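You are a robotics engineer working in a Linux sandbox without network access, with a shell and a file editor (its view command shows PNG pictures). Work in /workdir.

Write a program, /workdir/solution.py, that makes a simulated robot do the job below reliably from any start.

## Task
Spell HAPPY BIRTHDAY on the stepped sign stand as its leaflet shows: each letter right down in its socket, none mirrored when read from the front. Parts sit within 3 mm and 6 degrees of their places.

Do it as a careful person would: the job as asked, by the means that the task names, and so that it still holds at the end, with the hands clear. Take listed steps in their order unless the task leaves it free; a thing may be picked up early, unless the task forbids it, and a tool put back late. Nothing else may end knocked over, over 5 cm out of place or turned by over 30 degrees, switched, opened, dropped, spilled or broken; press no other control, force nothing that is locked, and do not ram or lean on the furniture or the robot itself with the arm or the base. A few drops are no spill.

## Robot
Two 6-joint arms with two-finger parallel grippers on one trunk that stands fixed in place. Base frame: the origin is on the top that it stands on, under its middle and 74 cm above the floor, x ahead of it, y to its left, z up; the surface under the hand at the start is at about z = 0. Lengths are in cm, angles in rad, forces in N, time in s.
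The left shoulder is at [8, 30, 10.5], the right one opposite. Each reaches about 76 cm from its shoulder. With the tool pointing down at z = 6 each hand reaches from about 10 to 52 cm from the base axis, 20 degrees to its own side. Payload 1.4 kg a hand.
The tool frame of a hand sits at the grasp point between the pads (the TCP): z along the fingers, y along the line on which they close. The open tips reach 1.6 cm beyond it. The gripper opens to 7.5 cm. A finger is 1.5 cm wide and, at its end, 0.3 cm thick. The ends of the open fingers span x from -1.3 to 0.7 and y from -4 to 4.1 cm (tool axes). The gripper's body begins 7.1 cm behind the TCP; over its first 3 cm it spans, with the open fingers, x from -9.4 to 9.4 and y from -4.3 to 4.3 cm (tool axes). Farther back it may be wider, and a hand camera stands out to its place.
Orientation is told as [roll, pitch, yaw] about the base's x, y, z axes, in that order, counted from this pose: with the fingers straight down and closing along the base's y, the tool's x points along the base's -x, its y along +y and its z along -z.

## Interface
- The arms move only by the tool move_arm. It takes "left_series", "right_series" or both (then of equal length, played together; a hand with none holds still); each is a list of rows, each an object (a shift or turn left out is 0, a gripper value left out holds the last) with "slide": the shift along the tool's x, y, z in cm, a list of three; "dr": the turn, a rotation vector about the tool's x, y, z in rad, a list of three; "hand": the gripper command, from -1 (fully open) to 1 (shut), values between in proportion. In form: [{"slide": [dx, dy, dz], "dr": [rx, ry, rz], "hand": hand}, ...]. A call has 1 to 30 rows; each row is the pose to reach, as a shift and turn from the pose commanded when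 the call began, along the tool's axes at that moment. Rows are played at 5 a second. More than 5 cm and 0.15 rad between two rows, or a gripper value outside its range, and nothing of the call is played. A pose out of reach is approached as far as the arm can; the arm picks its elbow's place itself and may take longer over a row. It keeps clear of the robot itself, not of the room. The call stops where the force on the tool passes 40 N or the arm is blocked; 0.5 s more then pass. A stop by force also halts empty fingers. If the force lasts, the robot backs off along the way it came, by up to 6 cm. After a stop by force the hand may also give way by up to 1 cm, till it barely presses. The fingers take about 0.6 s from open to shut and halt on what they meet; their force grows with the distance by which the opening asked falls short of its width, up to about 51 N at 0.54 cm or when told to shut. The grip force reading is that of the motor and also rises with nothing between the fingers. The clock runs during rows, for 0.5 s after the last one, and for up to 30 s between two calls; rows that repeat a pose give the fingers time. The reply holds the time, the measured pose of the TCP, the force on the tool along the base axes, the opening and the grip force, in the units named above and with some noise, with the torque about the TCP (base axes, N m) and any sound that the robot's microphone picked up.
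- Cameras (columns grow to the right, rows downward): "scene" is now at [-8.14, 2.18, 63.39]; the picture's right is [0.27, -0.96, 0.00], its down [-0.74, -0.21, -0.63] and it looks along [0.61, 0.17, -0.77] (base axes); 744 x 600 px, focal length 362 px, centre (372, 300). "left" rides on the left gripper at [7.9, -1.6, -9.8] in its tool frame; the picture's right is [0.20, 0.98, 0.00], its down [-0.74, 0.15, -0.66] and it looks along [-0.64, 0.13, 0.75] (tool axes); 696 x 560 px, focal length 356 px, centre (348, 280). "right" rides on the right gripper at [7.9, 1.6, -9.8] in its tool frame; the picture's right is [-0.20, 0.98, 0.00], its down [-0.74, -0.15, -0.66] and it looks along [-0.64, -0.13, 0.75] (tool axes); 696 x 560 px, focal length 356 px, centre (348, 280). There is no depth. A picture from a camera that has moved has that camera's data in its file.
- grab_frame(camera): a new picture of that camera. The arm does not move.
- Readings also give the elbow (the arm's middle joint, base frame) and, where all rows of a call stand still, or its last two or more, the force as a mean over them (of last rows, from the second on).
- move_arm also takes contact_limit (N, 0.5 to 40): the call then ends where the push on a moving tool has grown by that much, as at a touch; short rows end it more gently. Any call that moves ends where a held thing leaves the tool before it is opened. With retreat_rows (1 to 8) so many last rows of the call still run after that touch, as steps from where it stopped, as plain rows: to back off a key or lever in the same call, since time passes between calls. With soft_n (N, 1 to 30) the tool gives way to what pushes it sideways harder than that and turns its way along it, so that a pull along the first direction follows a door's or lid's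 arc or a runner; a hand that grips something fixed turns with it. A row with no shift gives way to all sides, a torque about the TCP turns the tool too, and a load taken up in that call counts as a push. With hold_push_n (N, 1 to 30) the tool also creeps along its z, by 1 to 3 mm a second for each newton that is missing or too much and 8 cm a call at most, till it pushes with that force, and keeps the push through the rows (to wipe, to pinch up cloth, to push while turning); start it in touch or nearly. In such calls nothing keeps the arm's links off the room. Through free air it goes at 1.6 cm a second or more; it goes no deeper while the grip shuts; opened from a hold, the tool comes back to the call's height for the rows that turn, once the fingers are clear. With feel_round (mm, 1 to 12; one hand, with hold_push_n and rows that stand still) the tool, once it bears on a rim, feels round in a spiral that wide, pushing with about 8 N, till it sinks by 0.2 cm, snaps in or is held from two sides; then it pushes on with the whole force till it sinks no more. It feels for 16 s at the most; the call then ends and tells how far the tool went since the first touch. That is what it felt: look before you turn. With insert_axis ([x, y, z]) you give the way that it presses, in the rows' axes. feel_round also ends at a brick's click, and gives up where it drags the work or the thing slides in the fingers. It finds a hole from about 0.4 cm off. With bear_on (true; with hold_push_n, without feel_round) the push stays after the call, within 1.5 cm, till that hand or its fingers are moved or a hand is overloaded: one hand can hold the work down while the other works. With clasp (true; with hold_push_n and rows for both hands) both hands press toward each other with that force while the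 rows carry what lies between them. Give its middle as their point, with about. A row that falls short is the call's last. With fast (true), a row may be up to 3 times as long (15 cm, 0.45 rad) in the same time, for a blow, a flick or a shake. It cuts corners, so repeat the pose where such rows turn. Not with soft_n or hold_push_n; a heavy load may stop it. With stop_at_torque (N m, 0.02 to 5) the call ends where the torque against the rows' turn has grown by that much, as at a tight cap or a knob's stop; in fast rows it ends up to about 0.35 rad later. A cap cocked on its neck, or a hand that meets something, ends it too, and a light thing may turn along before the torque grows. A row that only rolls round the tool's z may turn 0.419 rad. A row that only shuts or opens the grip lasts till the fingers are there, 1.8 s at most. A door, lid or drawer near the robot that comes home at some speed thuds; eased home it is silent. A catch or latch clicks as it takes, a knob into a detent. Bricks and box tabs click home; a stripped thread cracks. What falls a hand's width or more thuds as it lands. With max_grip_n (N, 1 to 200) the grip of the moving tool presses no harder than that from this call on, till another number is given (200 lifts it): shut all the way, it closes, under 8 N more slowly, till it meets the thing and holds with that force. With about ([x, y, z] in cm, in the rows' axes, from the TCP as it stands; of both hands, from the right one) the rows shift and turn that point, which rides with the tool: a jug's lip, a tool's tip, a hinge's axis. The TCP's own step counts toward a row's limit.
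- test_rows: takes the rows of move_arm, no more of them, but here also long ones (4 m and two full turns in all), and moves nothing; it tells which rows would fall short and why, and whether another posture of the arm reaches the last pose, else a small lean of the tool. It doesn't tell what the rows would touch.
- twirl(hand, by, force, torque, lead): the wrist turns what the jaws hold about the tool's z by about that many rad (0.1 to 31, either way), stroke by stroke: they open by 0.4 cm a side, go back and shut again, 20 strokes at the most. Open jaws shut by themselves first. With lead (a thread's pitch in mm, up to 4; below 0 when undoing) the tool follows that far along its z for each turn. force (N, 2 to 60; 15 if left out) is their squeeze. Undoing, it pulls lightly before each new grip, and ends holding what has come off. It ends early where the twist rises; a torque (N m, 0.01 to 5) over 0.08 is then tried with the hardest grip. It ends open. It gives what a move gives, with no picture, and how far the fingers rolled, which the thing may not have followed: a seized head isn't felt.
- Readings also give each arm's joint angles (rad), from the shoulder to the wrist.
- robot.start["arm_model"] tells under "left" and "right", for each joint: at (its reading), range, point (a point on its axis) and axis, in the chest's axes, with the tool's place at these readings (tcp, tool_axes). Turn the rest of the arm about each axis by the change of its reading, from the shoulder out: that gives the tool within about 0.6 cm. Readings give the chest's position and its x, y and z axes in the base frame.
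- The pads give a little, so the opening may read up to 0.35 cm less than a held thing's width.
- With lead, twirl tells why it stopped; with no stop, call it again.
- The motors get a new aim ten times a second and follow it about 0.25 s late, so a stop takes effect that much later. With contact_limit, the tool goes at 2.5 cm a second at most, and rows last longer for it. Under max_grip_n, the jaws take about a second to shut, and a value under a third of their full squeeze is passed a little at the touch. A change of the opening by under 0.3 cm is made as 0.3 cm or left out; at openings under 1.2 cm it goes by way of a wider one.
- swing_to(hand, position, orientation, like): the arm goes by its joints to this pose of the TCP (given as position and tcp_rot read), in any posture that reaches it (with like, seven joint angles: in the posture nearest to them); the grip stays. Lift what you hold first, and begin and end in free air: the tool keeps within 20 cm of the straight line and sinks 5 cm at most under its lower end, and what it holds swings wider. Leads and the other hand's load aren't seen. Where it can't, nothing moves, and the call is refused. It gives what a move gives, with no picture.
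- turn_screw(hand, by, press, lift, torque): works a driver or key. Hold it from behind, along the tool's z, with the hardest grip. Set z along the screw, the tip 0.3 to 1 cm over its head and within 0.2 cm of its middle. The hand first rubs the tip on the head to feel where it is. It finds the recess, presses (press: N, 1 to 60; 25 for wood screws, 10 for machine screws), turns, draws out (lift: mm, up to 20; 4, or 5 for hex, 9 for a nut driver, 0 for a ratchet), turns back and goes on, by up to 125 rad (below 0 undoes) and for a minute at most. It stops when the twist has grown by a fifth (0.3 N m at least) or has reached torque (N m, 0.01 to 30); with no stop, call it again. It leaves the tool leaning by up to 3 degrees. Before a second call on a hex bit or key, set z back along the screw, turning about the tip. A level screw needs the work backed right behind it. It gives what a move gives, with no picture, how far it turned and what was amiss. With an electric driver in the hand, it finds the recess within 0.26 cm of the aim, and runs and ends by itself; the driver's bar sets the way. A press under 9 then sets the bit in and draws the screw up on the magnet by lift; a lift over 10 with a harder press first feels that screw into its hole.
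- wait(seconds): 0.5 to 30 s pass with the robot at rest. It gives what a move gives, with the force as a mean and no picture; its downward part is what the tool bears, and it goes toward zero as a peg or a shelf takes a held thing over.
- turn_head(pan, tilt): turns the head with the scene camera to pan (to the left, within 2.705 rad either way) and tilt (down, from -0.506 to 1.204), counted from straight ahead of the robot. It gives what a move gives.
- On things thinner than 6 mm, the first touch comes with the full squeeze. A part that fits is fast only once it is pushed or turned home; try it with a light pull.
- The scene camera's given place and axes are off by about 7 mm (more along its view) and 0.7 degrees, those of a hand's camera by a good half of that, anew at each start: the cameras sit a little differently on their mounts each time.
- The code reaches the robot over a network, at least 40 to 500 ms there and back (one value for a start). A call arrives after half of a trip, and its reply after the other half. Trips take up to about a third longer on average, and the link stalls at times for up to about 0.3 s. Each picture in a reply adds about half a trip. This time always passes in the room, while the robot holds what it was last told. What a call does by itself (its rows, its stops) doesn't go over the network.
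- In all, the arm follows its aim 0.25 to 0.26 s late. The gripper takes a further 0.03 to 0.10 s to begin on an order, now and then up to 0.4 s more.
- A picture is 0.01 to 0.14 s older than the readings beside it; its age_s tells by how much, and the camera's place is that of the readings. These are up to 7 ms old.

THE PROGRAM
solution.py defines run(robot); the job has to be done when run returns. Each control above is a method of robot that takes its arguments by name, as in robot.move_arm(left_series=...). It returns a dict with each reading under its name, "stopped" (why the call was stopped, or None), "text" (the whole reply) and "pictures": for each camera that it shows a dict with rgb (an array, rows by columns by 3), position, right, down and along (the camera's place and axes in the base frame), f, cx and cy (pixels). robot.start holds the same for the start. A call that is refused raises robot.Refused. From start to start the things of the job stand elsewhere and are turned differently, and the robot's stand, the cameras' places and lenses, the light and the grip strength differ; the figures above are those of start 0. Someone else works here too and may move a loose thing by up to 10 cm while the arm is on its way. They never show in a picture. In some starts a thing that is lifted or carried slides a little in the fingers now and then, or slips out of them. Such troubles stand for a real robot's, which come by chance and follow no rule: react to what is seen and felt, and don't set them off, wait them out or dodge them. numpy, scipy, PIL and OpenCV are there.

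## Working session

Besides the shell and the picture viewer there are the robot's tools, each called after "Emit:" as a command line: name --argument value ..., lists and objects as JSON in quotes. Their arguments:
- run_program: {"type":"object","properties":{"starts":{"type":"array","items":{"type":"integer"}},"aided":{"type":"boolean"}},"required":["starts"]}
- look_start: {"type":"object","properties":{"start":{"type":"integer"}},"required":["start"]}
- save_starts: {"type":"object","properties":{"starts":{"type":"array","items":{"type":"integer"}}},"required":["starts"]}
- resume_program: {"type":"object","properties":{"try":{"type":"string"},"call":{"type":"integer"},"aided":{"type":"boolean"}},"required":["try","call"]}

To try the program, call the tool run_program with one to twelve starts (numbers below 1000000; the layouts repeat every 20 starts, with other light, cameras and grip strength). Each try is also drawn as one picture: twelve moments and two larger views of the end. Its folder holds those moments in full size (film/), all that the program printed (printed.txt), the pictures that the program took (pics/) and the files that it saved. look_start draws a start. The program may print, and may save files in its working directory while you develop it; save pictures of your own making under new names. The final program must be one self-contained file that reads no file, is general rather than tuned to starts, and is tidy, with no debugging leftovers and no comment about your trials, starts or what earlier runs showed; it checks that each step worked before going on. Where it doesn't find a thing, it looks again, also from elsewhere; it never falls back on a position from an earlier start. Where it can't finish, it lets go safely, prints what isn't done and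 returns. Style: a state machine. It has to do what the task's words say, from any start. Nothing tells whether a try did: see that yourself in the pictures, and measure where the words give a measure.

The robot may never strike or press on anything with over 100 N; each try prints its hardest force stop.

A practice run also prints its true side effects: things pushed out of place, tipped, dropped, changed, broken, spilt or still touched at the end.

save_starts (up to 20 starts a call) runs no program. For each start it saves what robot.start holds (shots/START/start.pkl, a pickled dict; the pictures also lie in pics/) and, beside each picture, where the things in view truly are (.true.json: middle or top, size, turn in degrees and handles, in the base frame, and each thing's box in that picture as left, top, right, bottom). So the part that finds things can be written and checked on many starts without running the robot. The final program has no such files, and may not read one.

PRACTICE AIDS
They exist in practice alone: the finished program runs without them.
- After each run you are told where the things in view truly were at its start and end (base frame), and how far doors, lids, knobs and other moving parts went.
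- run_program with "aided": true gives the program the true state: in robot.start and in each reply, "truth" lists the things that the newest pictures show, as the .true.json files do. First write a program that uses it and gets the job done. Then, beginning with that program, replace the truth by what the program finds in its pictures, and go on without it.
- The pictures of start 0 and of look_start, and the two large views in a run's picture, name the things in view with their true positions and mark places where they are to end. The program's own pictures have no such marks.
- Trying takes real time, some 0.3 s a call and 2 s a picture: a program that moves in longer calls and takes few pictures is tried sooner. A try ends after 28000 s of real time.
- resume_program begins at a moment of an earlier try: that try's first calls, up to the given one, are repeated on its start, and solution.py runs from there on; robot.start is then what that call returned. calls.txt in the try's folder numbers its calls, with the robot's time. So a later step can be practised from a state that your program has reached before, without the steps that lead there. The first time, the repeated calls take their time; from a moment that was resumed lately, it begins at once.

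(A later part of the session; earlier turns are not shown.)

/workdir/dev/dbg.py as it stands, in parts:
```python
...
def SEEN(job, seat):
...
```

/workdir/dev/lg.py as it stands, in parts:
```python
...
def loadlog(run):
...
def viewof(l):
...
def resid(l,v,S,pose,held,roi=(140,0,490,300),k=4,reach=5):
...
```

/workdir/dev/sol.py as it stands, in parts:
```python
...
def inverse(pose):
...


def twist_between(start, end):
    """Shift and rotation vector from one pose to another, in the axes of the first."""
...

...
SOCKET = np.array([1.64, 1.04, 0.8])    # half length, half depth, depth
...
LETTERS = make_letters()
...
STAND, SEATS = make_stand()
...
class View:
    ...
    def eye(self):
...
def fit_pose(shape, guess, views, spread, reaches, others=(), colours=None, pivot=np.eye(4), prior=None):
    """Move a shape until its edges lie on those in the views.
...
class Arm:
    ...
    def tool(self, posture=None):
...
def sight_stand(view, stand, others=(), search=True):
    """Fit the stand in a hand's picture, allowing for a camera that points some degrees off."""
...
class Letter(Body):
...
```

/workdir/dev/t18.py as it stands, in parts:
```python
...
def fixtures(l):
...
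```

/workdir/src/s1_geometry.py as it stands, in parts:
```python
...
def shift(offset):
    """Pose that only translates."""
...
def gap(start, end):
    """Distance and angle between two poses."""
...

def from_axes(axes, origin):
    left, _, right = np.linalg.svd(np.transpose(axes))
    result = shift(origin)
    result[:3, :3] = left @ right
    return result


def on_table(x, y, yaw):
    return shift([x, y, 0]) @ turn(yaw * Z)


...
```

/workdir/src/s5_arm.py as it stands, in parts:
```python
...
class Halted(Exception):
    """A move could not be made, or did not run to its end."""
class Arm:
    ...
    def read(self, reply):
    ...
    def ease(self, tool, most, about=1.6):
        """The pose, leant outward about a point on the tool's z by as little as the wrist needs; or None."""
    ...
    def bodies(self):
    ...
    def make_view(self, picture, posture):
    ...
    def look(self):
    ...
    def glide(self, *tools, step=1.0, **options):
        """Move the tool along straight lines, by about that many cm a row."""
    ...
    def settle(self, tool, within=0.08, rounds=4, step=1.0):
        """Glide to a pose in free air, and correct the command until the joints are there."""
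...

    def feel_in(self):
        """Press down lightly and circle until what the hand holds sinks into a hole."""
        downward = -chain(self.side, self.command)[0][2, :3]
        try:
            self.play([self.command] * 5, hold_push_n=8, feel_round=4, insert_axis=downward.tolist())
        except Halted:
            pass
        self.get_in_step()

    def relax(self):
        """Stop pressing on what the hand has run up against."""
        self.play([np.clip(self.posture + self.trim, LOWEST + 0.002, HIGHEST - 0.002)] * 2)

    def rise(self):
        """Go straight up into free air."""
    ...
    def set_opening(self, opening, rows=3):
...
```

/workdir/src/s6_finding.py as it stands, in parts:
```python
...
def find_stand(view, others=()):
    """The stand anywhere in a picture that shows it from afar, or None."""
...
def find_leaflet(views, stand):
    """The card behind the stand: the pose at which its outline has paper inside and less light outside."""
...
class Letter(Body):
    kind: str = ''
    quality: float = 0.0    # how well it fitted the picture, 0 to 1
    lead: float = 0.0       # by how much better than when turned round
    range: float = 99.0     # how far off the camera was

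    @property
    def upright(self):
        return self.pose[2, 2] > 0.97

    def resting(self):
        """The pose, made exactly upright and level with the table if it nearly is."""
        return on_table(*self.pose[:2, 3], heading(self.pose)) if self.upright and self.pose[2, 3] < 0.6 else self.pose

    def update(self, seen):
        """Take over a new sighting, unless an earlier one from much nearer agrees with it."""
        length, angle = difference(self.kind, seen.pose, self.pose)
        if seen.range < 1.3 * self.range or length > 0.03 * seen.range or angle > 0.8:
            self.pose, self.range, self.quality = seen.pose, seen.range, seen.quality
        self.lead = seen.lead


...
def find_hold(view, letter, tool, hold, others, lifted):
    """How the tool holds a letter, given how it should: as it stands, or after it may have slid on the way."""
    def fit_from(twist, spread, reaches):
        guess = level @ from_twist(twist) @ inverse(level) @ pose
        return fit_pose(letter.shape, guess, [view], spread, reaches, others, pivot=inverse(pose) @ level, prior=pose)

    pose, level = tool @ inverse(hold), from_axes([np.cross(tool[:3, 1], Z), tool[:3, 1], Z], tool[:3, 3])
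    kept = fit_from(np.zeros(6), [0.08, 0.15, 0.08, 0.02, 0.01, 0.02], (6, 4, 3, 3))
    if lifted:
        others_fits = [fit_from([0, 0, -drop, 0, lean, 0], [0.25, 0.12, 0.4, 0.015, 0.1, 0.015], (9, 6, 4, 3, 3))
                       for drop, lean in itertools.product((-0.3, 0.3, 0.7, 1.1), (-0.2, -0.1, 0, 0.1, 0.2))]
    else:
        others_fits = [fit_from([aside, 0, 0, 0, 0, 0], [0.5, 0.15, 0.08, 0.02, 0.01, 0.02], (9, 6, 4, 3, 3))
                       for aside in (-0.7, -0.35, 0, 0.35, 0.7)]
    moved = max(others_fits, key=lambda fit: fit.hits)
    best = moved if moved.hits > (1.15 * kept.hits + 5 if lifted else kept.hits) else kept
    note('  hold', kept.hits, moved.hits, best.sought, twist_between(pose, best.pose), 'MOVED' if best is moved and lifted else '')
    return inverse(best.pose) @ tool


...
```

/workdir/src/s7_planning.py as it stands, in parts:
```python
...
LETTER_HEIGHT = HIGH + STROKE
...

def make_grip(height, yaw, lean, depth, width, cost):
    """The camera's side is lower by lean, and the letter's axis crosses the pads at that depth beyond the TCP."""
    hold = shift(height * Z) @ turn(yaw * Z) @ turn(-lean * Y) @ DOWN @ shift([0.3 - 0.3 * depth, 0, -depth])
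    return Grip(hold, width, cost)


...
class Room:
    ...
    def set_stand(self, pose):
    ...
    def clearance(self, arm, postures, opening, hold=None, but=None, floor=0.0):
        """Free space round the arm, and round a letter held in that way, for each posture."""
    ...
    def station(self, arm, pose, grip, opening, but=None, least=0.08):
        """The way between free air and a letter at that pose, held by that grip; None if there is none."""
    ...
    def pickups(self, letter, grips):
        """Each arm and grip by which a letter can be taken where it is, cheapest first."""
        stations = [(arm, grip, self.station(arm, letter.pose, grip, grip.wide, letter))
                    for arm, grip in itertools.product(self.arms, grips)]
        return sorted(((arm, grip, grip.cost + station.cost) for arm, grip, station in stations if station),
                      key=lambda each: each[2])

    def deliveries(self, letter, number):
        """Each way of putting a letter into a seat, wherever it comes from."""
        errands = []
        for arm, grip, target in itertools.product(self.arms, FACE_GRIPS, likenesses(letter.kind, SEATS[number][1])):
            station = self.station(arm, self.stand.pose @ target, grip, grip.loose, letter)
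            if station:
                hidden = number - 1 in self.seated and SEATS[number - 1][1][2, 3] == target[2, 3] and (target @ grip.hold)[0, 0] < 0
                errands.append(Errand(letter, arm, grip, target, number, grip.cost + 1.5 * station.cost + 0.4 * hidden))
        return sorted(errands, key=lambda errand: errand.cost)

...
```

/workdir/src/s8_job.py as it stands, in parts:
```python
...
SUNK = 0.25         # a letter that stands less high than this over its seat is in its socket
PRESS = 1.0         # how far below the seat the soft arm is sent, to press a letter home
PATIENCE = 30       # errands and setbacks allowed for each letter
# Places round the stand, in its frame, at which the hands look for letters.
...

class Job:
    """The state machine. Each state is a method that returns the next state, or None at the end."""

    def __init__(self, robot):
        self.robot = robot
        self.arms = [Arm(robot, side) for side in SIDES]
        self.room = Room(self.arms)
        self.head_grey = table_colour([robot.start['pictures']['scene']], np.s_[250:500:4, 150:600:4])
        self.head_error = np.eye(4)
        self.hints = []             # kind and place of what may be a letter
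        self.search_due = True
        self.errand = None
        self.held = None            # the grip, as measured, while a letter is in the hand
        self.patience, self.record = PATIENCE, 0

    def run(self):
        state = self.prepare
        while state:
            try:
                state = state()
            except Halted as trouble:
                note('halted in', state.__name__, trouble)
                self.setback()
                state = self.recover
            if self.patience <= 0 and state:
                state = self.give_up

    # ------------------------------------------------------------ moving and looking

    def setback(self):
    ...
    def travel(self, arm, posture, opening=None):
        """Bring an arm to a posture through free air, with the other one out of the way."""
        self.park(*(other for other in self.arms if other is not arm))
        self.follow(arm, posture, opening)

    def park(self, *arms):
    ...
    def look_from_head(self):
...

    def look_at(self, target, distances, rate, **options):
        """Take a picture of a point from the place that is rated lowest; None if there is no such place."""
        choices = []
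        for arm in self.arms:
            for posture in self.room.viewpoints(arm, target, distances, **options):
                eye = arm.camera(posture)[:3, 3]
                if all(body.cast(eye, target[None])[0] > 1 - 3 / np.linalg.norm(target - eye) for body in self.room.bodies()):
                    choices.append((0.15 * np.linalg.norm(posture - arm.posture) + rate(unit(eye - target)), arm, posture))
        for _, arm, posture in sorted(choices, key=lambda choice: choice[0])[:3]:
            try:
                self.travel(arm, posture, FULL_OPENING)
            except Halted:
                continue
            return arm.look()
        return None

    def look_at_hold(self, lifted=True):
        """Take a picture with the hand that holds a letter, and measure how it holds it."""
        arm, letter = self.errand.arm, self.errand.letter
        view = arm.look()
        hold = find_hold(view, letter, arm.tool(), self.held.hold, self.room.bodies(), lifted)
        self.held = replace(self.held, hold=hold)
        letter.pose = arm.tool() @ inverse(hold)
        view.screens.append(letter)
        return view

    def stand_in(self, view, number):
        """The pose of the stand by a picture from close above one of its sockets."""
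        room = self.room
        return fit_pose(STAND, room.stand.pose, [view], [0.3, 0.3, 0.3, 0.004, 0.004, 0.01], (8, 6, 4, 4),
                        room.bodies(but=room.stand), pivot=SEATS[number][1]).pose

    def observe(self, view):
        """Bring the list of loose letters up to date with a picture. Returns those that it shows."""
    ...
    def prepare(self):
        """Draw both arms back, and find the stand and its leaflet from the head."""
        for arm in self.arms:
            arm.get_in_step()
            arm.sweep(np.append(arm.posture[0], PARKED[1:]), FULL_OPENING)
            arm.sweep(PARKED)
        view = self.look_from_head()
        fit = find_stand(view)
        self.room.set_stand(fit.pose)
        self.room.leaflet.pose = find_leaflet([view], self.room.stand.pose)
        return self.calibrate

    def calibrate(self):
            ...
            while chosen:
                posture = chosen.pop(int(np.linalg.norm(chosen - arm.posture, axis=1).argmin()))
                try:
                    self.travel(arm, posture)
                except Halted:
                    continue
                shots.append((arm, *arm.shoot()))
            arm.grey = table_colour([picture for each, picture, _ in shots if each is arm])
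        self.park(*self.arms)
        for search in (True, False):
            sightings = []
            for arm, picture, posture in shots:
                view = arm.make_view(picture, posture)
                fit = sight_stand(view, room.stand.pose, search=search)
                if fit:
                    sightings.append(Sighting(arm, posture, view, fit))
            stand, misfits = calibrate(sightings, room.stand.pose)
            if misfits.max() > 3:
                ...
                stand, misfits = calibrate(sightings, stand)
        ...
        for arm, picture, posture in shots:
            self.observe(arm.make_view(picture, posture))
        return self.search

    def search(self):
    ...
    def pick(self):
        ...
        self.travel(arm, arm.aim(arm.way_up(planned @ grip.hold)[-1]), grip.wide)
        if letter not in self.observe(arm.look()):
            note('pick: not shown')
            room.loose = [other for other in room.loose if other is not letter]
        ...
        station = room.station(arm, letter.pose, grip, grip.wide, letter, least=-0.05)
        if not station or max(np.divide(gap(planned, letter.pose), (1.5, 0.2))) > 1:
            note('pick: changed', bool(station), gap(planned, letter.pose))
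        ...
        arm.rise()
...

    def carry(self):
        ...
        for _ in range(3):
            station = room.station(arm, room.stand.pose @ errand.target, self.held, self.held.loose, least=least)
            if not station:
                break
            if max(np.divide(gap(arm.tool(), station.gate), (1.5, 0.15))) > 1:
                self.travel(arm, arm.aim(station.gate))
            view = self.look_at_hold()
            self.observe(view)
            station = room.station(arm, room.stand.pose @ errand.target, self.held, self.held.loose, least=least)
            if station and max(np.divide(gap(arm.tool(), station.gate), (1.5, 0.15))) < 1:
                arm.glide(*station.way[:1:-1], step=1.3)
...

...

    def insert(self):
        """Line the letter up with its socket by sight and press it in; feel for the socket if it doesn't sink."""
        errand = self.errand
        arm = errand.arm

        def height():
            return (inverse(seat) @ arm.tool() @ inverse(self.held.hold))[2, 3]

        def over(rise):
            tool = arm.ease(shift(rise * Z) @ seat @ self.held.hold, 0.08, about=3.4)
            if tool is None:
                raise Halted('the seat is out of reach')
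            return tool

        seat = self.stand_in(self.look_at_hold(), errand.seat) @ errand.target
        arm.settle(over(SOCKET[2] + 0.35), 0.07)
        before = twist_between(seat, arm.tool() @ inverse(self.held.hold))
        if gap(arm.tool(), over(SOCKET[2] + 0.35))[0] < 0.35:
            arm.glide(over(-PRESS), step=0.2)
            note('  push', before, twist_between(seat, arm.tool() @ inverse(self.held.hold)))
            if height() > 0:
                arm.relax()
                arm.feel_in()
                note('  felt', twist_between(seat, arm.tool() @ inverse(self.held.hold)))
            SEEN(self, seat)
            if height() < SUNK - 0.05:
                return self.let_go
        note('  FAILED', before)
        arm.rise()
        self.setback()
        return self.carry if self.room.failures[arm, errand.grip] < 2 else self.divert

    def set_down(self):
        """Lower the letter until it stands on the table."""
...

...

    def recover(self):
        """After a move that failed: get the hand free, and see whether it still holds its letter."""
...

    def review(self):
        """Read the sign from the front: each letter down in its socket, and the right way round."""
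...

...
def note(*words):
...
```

View /workdir/view/a.png

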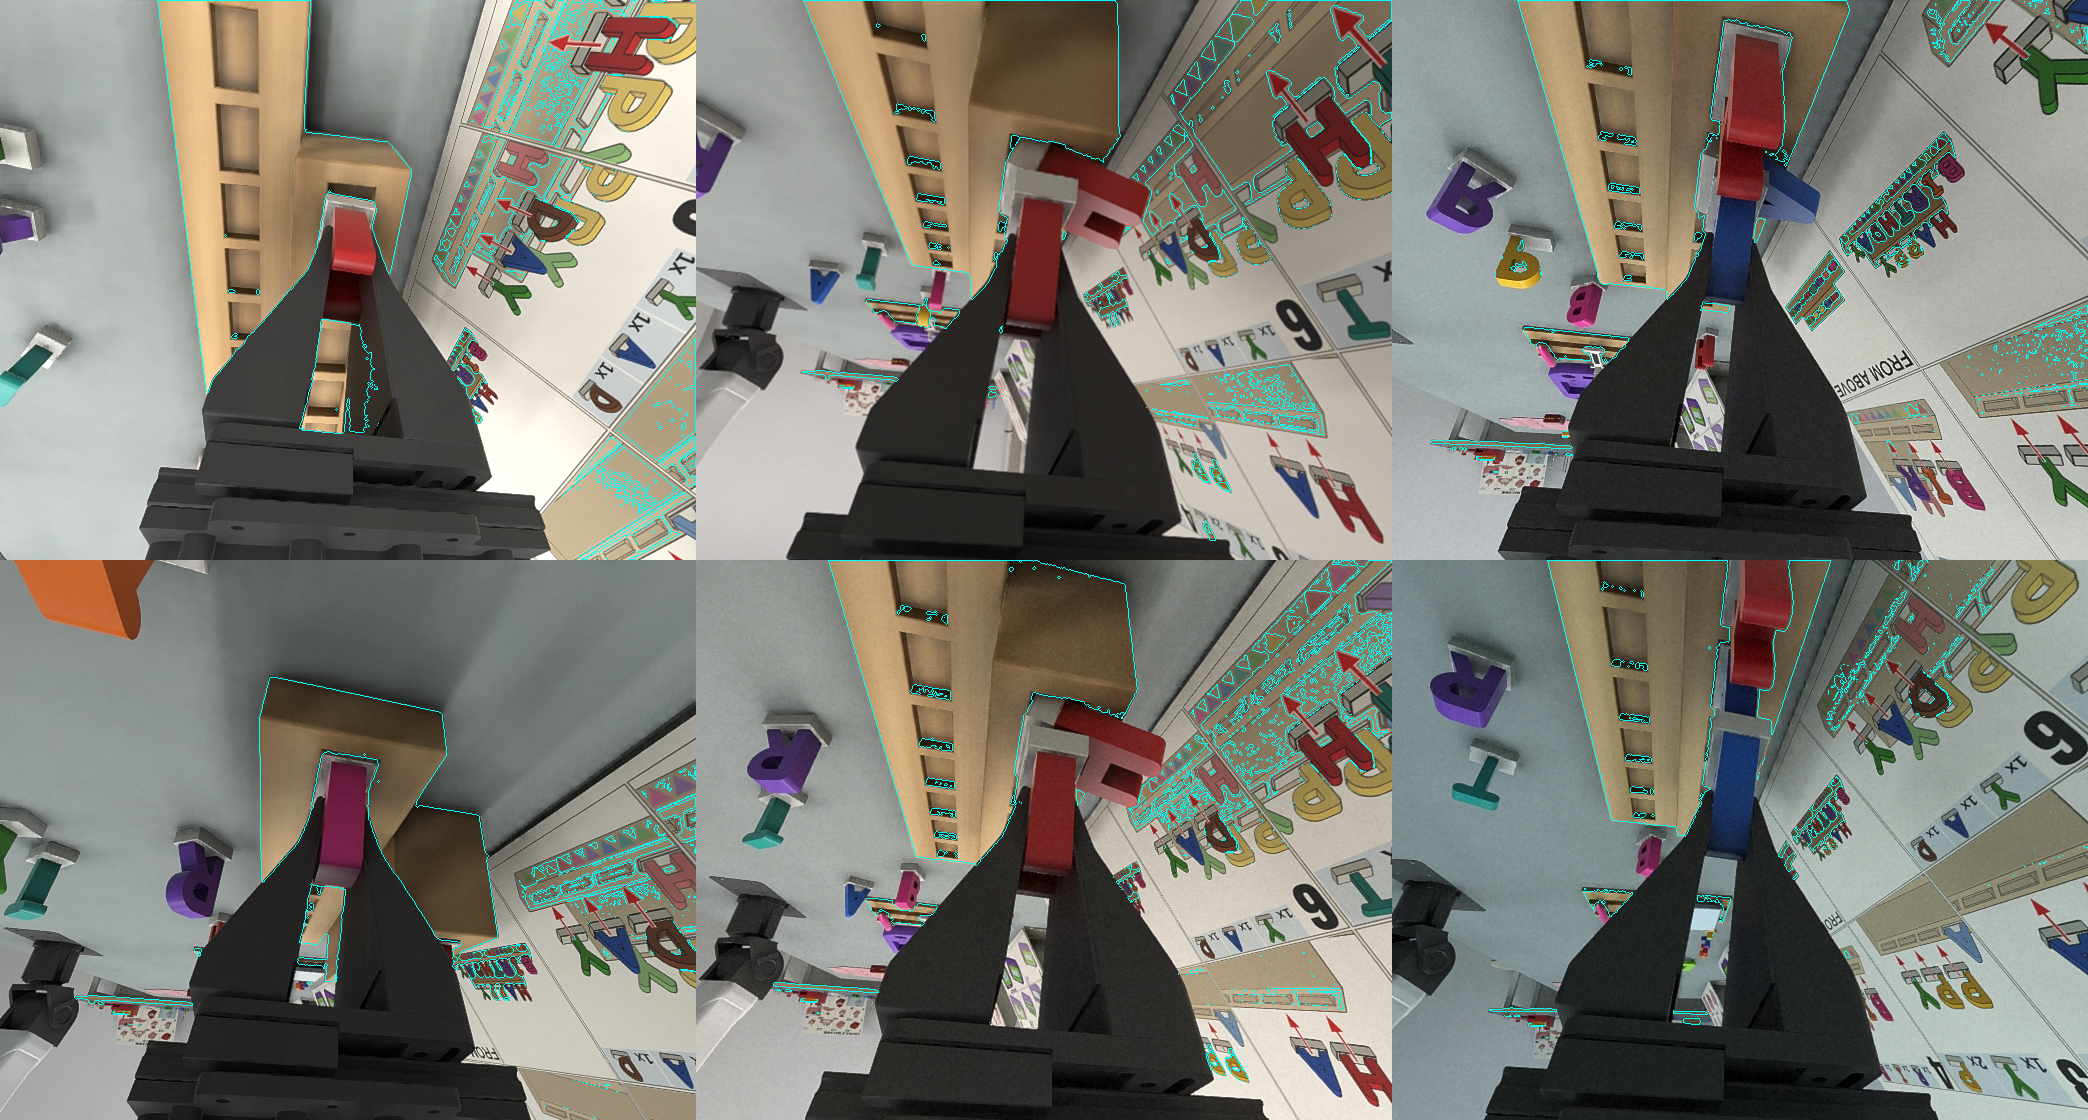

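```bash
cd /workdir/dev; cat > t26.py <<'E'
from t18 import *
L=loadlog('014_start12'); T=[]
for n in (181,149):
    l=[l for l in L if l['n']==n][0]
    a,v=viewof(l); others=fixtures(l)[1:]+[Letter(LETTERS[SEATS[n][0]],l['stand']@SEATS[n][1],SEATS[n][0]) for n in l['seated']]
    v.screens.append(Letter(LETTERS[l['errand'][0]],a.tool()@inverse(l['hold'])))
    f=fit_pose(STAND,l['stand'],[v],[0.3,0.3,0.3,0.004,0.004,0.01],(8,6,4,4),others,pivot=SEATS[l['errand'][4]][1]); print(f.share,twist_between(l['stand'],f.pose))
    g=sight_stand(v,l['stand'],others); print(g.share,twist_between(l['stand'],g.pose), [ (t['name'],t['centre'],t['turn']) for t in l['truth'] if 'stand' in t['name']])
    T.append(resid(l,v,STAND,f.pose,others,roi=(140,0,440,400),k=3,reach=8))
print([ (t['name'],t['centre'],t['turn']) for t in L[0]['truth'] if 'stand' in t['name']])
cv2.imwrite('../view/a.png',np.hstack(T))
E
python t26.py; grep -n -i "side\|stand" ../runs/014_start12/printed.txt | head
```

```text
0.1881918819188192 [ 0.031  0.09  -0.032 -0.     0.     0.003]Traceback (most recent call last):
  File "/workdir/dev/t26.py", line 8, in <module>
    g=sight_stand(v,l['stand'],others); print(g.share,twist_between(l['stand'],g.pose), [ (t['name'],t['centre'],t['turn']) for t in l['truth'] if 'stand' in t['name']])
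                                                                                                                 ~^^^^^^^^
KeyError: 'turn'
```

View /workdir/view/a.png

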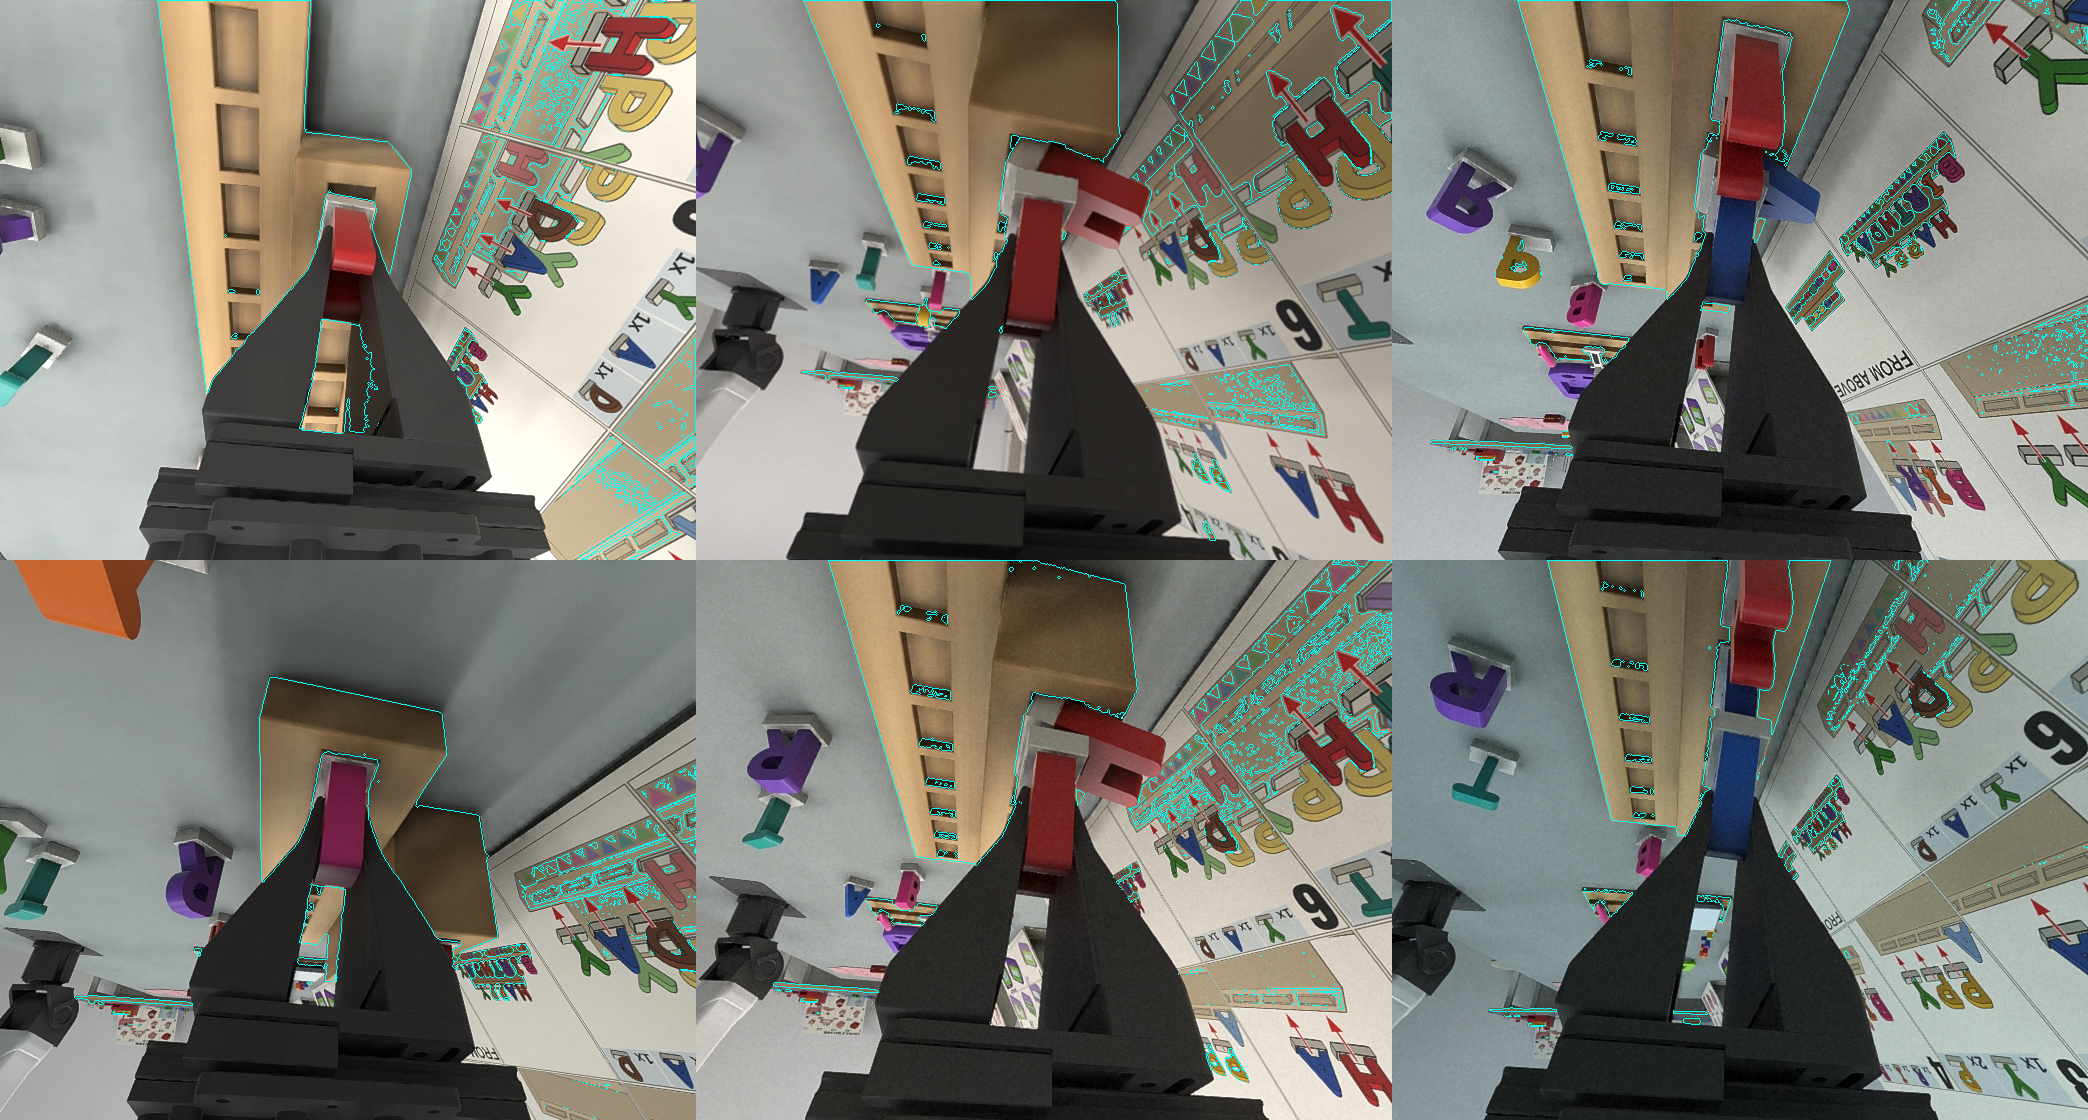

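```bash
cd /workdir/dev; sed -i "s/(t\['name'\],t\['centre'\],t\['turn'\])/t/g" t26.py; python t26.py
```

```text
0.1881918819188192 [ 0.031  0.09  -0.032 -0.     0.     0.003]
0.9617021276595744 [-0.198  0.905 -0.094  0.     0.005  0.085] [{'name': 'birthday sign stand', 'centre': [43.5, 21.8, 3.4], 'size': [33.2, 11.6, 6.8], 'yaw': -90.0, 'tilt': 0, 'foot_top_z': [0.0, 6.8]}]
0.8984375 [-0.298  0.384 -0.071  0.001  0.     0.025]
0.9212598425196851 [-0.3    0.4   -0.079  0.003  0.001  0.027] [{'name': 'birthday sign stand', 'centre': [43.0, 21.9, 3.4], 'size': [33.2, 11.6, 6.8], 'yaw': -93.0, 'tilt': 0, 'foot_top_z': [0.0, 6.8]}]
[{'name': 'birthday sign stand', 'centre': [42.6, 21.7, 3.4], 'size': [33.2, 11.6, 6.8], 'yaw': -95.0, 'tilt': 0, 'foot_top_z': [0.0, 6.8]}]
```

View /workdir/view/a.png

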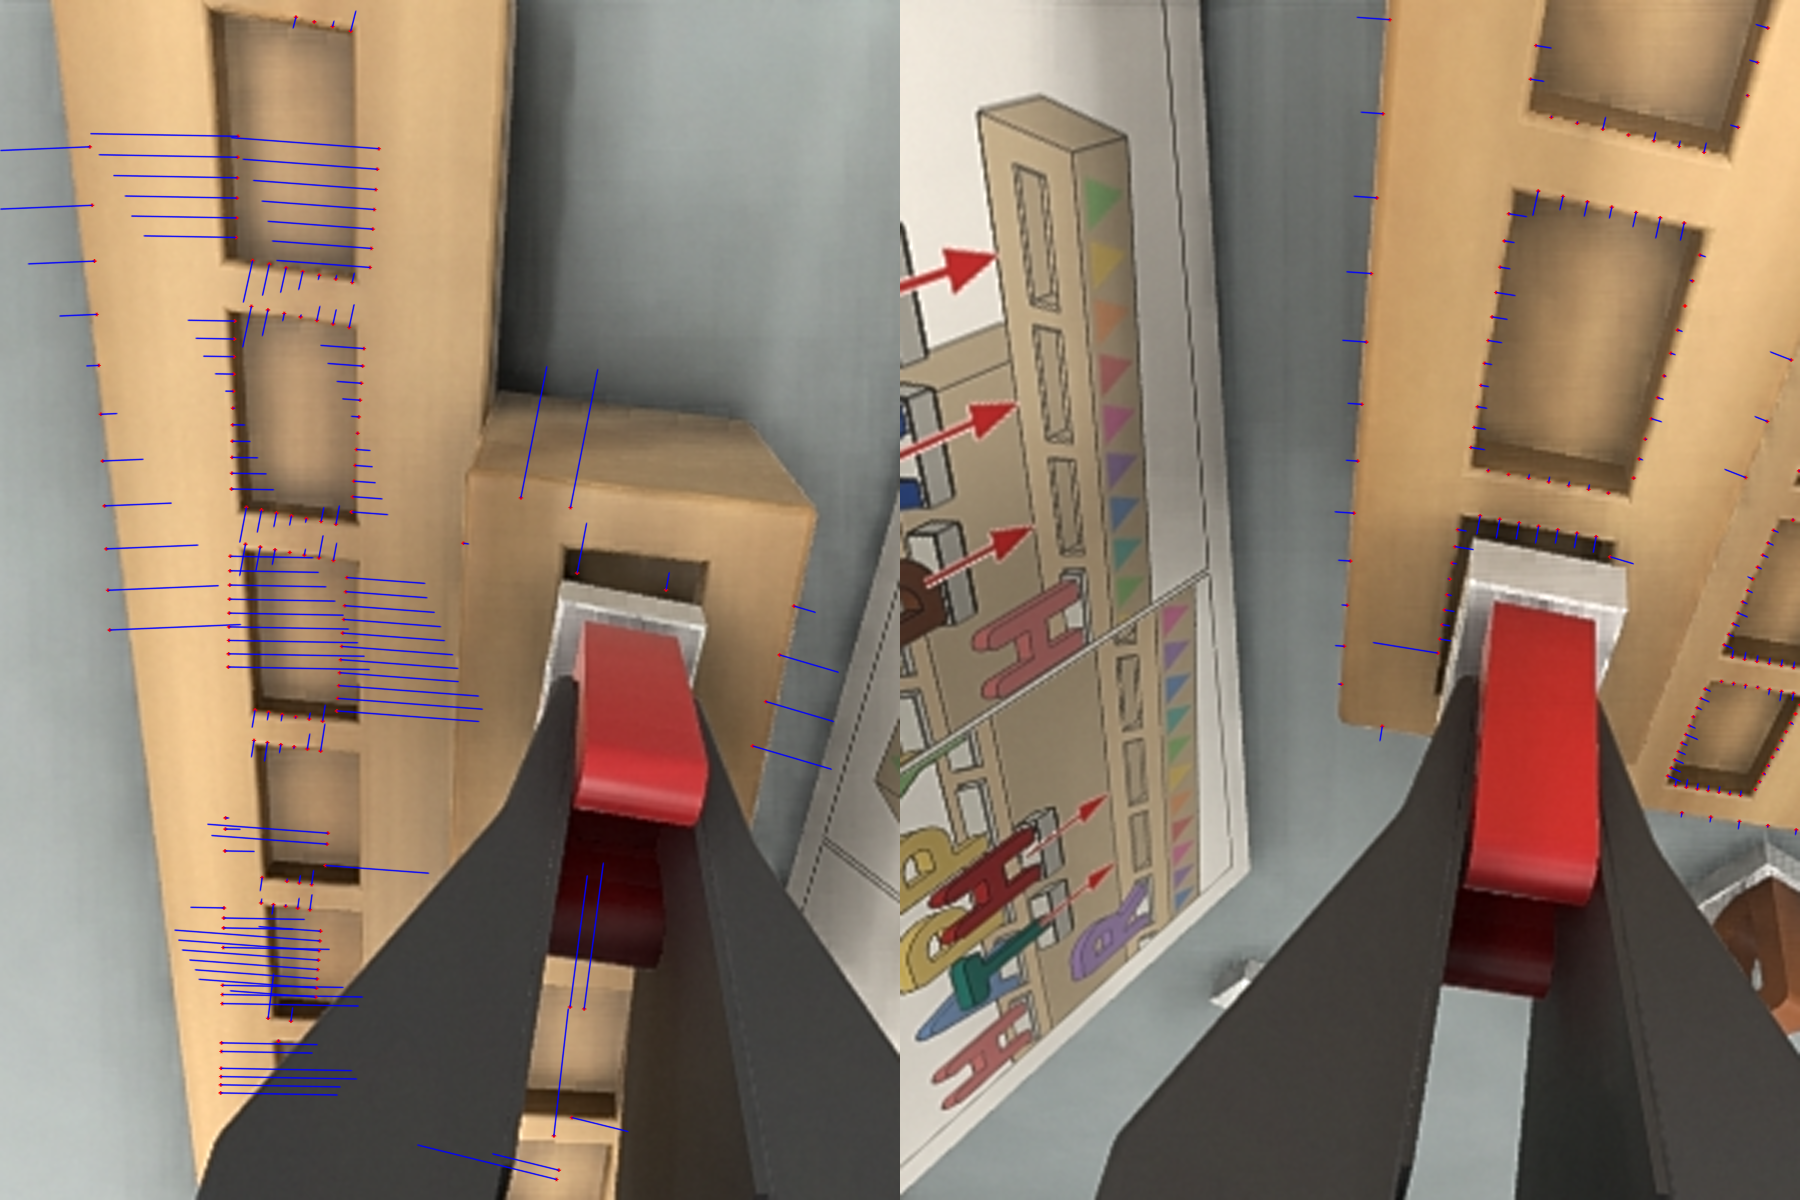

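```bash
cd /workdir; cp -r src /tmp/src_016; python - <<'E'
import re
def sub(f,a,b,n=1):
    s=open(f).read(); assert s.count(a)>=1,(f,a); 
    if n==1: assert s.count(a)==1,(f,a,s.count(a))
    open(f,'w').write(s.replace(a,b))
f='src/s5_arm.py'
s=open(f).read()
a=s.index('    def feel_in'); b=s.index('    def relax')
open(f,'w').write(s[:a]+s[b:])
f='src/s7_planning.py'
s=open(f).read()
a=s.index('    @property\n    def wide'); b=s.index('def make_grip')
s=s[:a]+'''    @property
    def wide(self):
        """Opening with which the fingers come down round the letter, and let it go."""
        return round(self.width + 1.5, 1)


'''+s[b:]
s=s.replace('grip.loose','grip.wide')
open(f,'w').write(s)
f='src/s8_job.py'
s=open(f).read()
s=s.replace('grip.loose','grip.wide').replace('held.loose','held.wide')
open(f,'w').write(s)
sub(f,'''PATIENCE = 30 ''','''# Places round the aim, along and across the pads, at which a letter is pressed down until it sinks.
PROBES = ((0, 0), (0.25, 0), (-0.25, 0), (0.12, 0.22), (-0.12, -0.22), (-0.12, 0.22), (0.12, -0.22))
PATIENCE = 30 ''')
sub(f,'''class Job:
''','''class Moved(Exception):
    """The stand is not where it was."""


class Job:
''')
sub(f,'''        self.patience, self.record = PATIENCE, 0
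''','''        self.misses = {arm: [np.zeros(2)] for arm in self.arms}     # where letters sank, from where they were aimed
        self.calibrated = False
        self.patience, self.record = PATIENCE, 0
''')
sub(f,'''                state = self.recover
''','''                state = self.recover
            except Moved:
                note('moved in', state.__name__)
                state = self.locate
''')
sub(f,'''        self.park(*(other for other in self.arms if other is not arm))
        self.follow''','''        self.check_stand()
        self.park(*(other for other in self.arms if other is not arm))
        self.follow''')
sub(f,'''    def look_at(self, target''','''    def check_stand(self):
        """Make sure from the head, as far as the arms let it see, that the stand has not been moved."""
        room, view = self.room, self.look_from_head()
        kept = fit_pose(STAND, room.stand.pose, [view], [0.1, 0.1, 0.1, 0.003, 0.003, 0.005], (3, 3), room.bodies(but=room.stand))
        note('  head', kept.sought, kept.share, gap(kept.pose, room.stand.pose)[0])
        if kept.share < 0.7:
            found = find_stand(view, room.loose)
            note('  head found', found and (found.hits, kept.hits, gap(found.pose, room.stand.pose)))
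            if found and found.hits > 1.1 * kept.hits and not is_near(found.pose, room.stand.pose, 0.5, 0.03):
                raise Moved

    def look_at(self, target''')
sub(f,'''        return fit_pose(STAND, room.stand.pose, [view], [0.3, 0.3, 0.3, 0.004, 0.004, 0.01], (8, 6, 4, 4),
                        room.bodies(but=room.stand), pivot=SEATS[number][1]).pose
''','''        fit = fit_pose(STAND, room.stand.pose, [view], [0.3, 0.3, 0.3, 0.004, 0.004, 0.01], (8, 6, 4, 4),
                       room.bodies(but=room.stand), pivot=np.eye(4) if number is None else SEATS[number][1])
        note('  stand', fit.sought, fit.share, gap(fit.pose, room.stand.pose)[0])
        if fit.sought > 120 and fit.share < (0.3 if number is None else 0.5):
            raise Moved
        return fit.pose
''')
sub(f,'''        view = self.look_from_head()
        fit = find_stand(view)
        self.room.set_stand(fit.pose)
        self.room.leaflet.pose = find_leaflet([view], self.room.stand.pose)
        return self.calibrate
''','''        return self.locate

    def locate(self):
        """Find the stand and its leaflet from the head. The letters in it are taken to have gone along."""
        room = self.room
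        self.patience -= 2
        fit = find_stand(self.look_from_head(), room.loose)
        if fit:
            room.set_stand(fit.pose)
        self.free_hand()
        self.park(*self.arms)
        view = self.look_from_head()
        fit = find_stand(view, room.loose)
        note('locate', fit.hits, fit.share, twist_between(room.stand.pose, fit.pose))
        room.set_stand(fit.pose)
        if not self.calibrated:
            room.leaflet.pose = find_leaflet([view], room.stand.pose)
            return self.calibrate
        return self.carry if self.held else self.choose
''')
sub(f,'''        self.park(*self.arms)
        for search in''','''        self.park(*self.arms)
        self.check_stand()
        for search in''')
sub(f,'''            self.observe(arm.make_view(picture, posture))
        return self.search''','''            self.observe(arm.make_view(picture, posture))
        self.calibrated = True
        return self.search''')
sub(f,'''        if letter not in self.observe(arm.look()):
''','''        view = arm.look()
        self.stand_in(view, None)
        if letter not in self.observe(view):
''')
sub(f,"max(np.divide(gap(planned, letter.pose), (1.5, 0.2))) > 1","not is_near(planned, letter.pose, 1.5, 0.2)")
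sub(f,"max(np.divide(gap(arm.tool(), station.gate), (1.5, 0.15))) > 1","not is_near(arm.tool(), station.gate, 1.5, 0.15)")
sub(f,"max(np.divide(gap(arm.tool(), station.gate), (1.5, 0.15))) < 1","is_near(arm.tool(), station.gate, 1.5, 0.15)")
sub(f,'''            view = self.look_at_hold()
            self.observe(view)
''','''            view = self.look_at_hold()
            self.stand_in(view, errand.seat)
            self.observe(view)
''')
sub(f,'''        arm, letter = self.errand.arm, self.errand.letter
        view = arm.look()
''','''        arm, letter = self.errand.arm, self.errand.letter
        if arm.opening < 0.6 * self.held.width:
            raise Halted('the letter has left the fingers')
        view = arm.look()
''')
s=open(f).read()
a=s.index('    def insert(self)'); b=s.index('    def set_down')
s=s[:a]+'''    def insert(self):
        """Line the letter up with its socket by sight and press it down; where it lands on the rim, try beside."""
        errand = self.errand
        arm, misses = errand.arm, self.misses[errand.arm]

        def over(rise):
            tool = arm.ease(shift(aim + rise * Z) @ seat @ self.held.hold, 0.08, about=3.4)
            if tool is None:
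                raise Halted('the seat is out of reach')
            return tool

        for probe in PROBES:
            seat = self.stand_in(self.look_at_hold(), errand.seat) @ errand.target
            axes = level_frame(seat @ self.held.hold)[:3, :2]
            aim = axes @ (np.median(misses[-5:], axis=0) + probe)
            arm.settle(over(SOCKET[2] + 0.35), 0.07)
            if gap(arm.tool(), over(SOCKET[2] + 0.35))[0] > 0.35:
                break
            before = (arm.tool() @ inverse(self.held.hold) - seat)[:3, 3]
            arm.glide(over(-PRESS), step=0.08)
            reached = (arm.tool() @ inverse(self.held.hold) - seat)[:3, 3]
            note('  push', probe, before @ axes, reached @ axes, reached[2], arm.force)
            if reached[2] < SUNK:
                SEEN(self, seat)
                misses.append(reached @ axes)
                return self.let_go
            arm.glide(over(SOCKET[2] + 0.6), step=0.7)
        note('  FAILED')
        arm.rise()
        self.setback()
        return self.carry if self.room.failures[arm, errand.grip] < 2 else self.divert

'''+s[b:]
a=s.index('    def recover(self)'); b=s.index('    def review')
s=s[:a]+'''    def free_hand(self):
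        """Bring a hand that is down among the things up into free air."""
        if self.errand:
            arm = self.errand.arm
            if self.room.clearance(arm, arm.posture, arm.opening, self.held and self.held.hold, floor=LETTER_HEIGHT)[0] < 0.3:
                if not self.held:
                    arm.set_opening(max(arm.opening, self.errand.grip.wide))
                arm.rise()

    def recover(self):
        """After a move that failed: get the hand free, and see whether it still holds its letter."""
        room, errand = self.room, self.errand
        if errand:
            arm = errand.arm
            if self.held and arm.opening < 0.6 * self.held.width:
                self.held = None
            if not self.held and errand.letter not in room.bodies():
                self.hints.append((errand.letter.kind, arm.tool()[:3, 3] * [1, 1, 0] + 1.5 * Z))
                self.search_due = True
        self.free_hand()
        return self.carry if self.held else self.choose

'''+s[b:]
open(f,'w').write(s)
sub('src/s1_geometry.py','''def from_axes(''','''def is_near(first, second, length, angle):
    return all(np.less(gap(first, second), (length, angle)))


def from_axes(''')
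sub('src/s1_geometry.py','''def on_table(''','''def level_frame(tool):
    """The frame at the TCP with x along the pads, y across them and z up."""
    return from_axes([np.cross(tool[:3, 1], Z), tool[:3, 1], Z], tool[:3, 3])


def on_table(''')
sub('src/s6_finding.py',"from_axes([np.cross(tool[:3, 1], Z), tool[:3, 1], Z], tool[:3, 3])","level_frame(tool)")
E
cd dev; python build.py dbg.py main.py; python -c "import sol"; timeout 560 python t14.py
```

```text
0 Hl0.0 Al0.6 Pl0.4 Pr0.9 Yl0.5 Bl0.1 Il1.0 Rl2.6 Tl1.4 Hl1.4 Dl1.4 A? Yl0.4 7
1 Hl0.5 Al0.5 Pl0.5 Pl1.4 Yl0.5 Bl0.1 Il1.0 Rl1.3 Tl1.1 Hr1.7 D!!! Ar1.1 Yl0.4 8
2 Hl0.5 Al0.9 Pl0.9 ~r Pl0.7 Yl0.7 Bl0.1 Il1.0 Rl1.4 Tl1.0 Hr2.3 Dl1.4 Ar1.1 Yl0.4 8
3 Hl0.2 Al0.6 Pl0.5 Pr0.4 Yl0.6 Bl0.5 Il1.4 Rl1.4 Tl1.4 Hr1.2 ~r Dr1.0 Ar1.0 Yl0.5 8
4 Hl0.4 ~r Al0.4 Pl0.5 Pr0.5 Yl0.5 Bl0.6 Il1.1 Rl1.4 Tl1.4 Hr2.2 ~l Dr1.1 ~l Ar1.0 ~l Yr0.1 12
5 Hl0.0 Al0.4 Pl0.4 Pr0.5 Yl0.5 Bl0.1 Il1.0 Rl1.4 Tl1.4 Hl1.4 Dl1.5 A? Yl0.4 7
6 Hl0.2 Al0.6 Pl0.8 Pl0.8 Yl1.9 ~r Bl0.0 Il1.1 Rl1.4 Tl1.4 Hr2.2 Dl1.5 Ar1.1 Yl0.9 7
7 Hl0.4 Al0.7 Pl0.6 ~r Pl0.7 Yl0.8 Bl0.1 Il1.0 Rl1.0 Tl1.2 Hl1.4 Dl1.4 Ar1.1 Yl0.5 8
8 Hl0.5 Al0.9 Pl0.8 Pl2.0 Yl0.7 Bl0.4 Il1.0 Rl1.0 Tl1.0 Hl2.1 Dl1.4 A? Yl0.4 8
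9 Hl0.4 Al0.5 Pl0.6 ~r Pl0.8 Yl0.8 Bl0.1 Il1.0 Rl1.1 Tl1.0 Hl1.8 Dl1.3 Ar1.1 Yl0.5 11
10 Hl0.0 Al0.5 Pl0.5 Pr0.6 Yl0.6 Bl0.1 Il1.4 Rl1.4 Tl1.4 Hr1.4 Dl1.7 Ar1.0 Yr0.9 11
11 Hl0.2 Al0.5 Pr0.1 P!!! Yr0.1 Br0.5 Il1.4 Rr1.1 Tl1.6 Hr1.1 Dl1.5 Ar1.1 Yl0.9 9
12 Hl0.4 Al0.7 Pl0.8 Pl2.4 Yl0.8 Bl0.4 Il1.0 Rl1.4 Tl1.0 ~r Hl1.1 Dl1.4 Ar1.1 Yl1.5 11
13 Hl0.6 Al2.0 ~l Pl1.2 P!!! Yr2.2 ~r Bl0.1 Il1.1 Rl1.4 Tl1.4 Hr1.4 Dl1.8 Ar1.0 ~l Yr0.1 11
14 Hl0.0 Al0.4 Pl0.4 Pl0.5 Yl0.5 Bl0.1 Il1.0 Rl1.0 Tl1.1 Hl2.0 Dl1.4 Ar1.1 Yl0.4 10
15 Hl0.2 Al0.6 Pr1.2 ~l Pl0.6 Yl0.8 Bl0.5 Il1.1 Rl1.4 Tl1.4 Hr1.4 Dl1.4 Ar1.0 Yl0.5 12
16 Hl0.2 Al0.6 Pl2.4 ~r Pl0.6 Yl0.6 Bl0.1 Il1.0 Rl1.1 Tl1.4 Hr1.7 Dl2.8 Al1.4 Yl0.4 11
17 Hl0.2 Al0.6 Pl0.6 Pl1.7 Yl0.6 ~r Bl0.0 Il1.0 Rl1.1 Tl1.3 Hr1.7 Dl1.4 Ar1.1 Yl0.5 11
18 Hl0.4 Al0.7 Pl0.6 Pl2.2 Yl0.6 Bl0.7 Il1.0 Rl1.4 Tl1.0 Hl2.6 Dl2.0 Ar1.1 Yl0.5 10
19 Hl0.5 Al0.7 Pl0.9 ~r Pl0.7 Yl0.7 Bl0.5 Il1.0 Rl1.4 Tl1.0 Hl2.1 Dl1.0 Al1.2 Yl0.4 11
```

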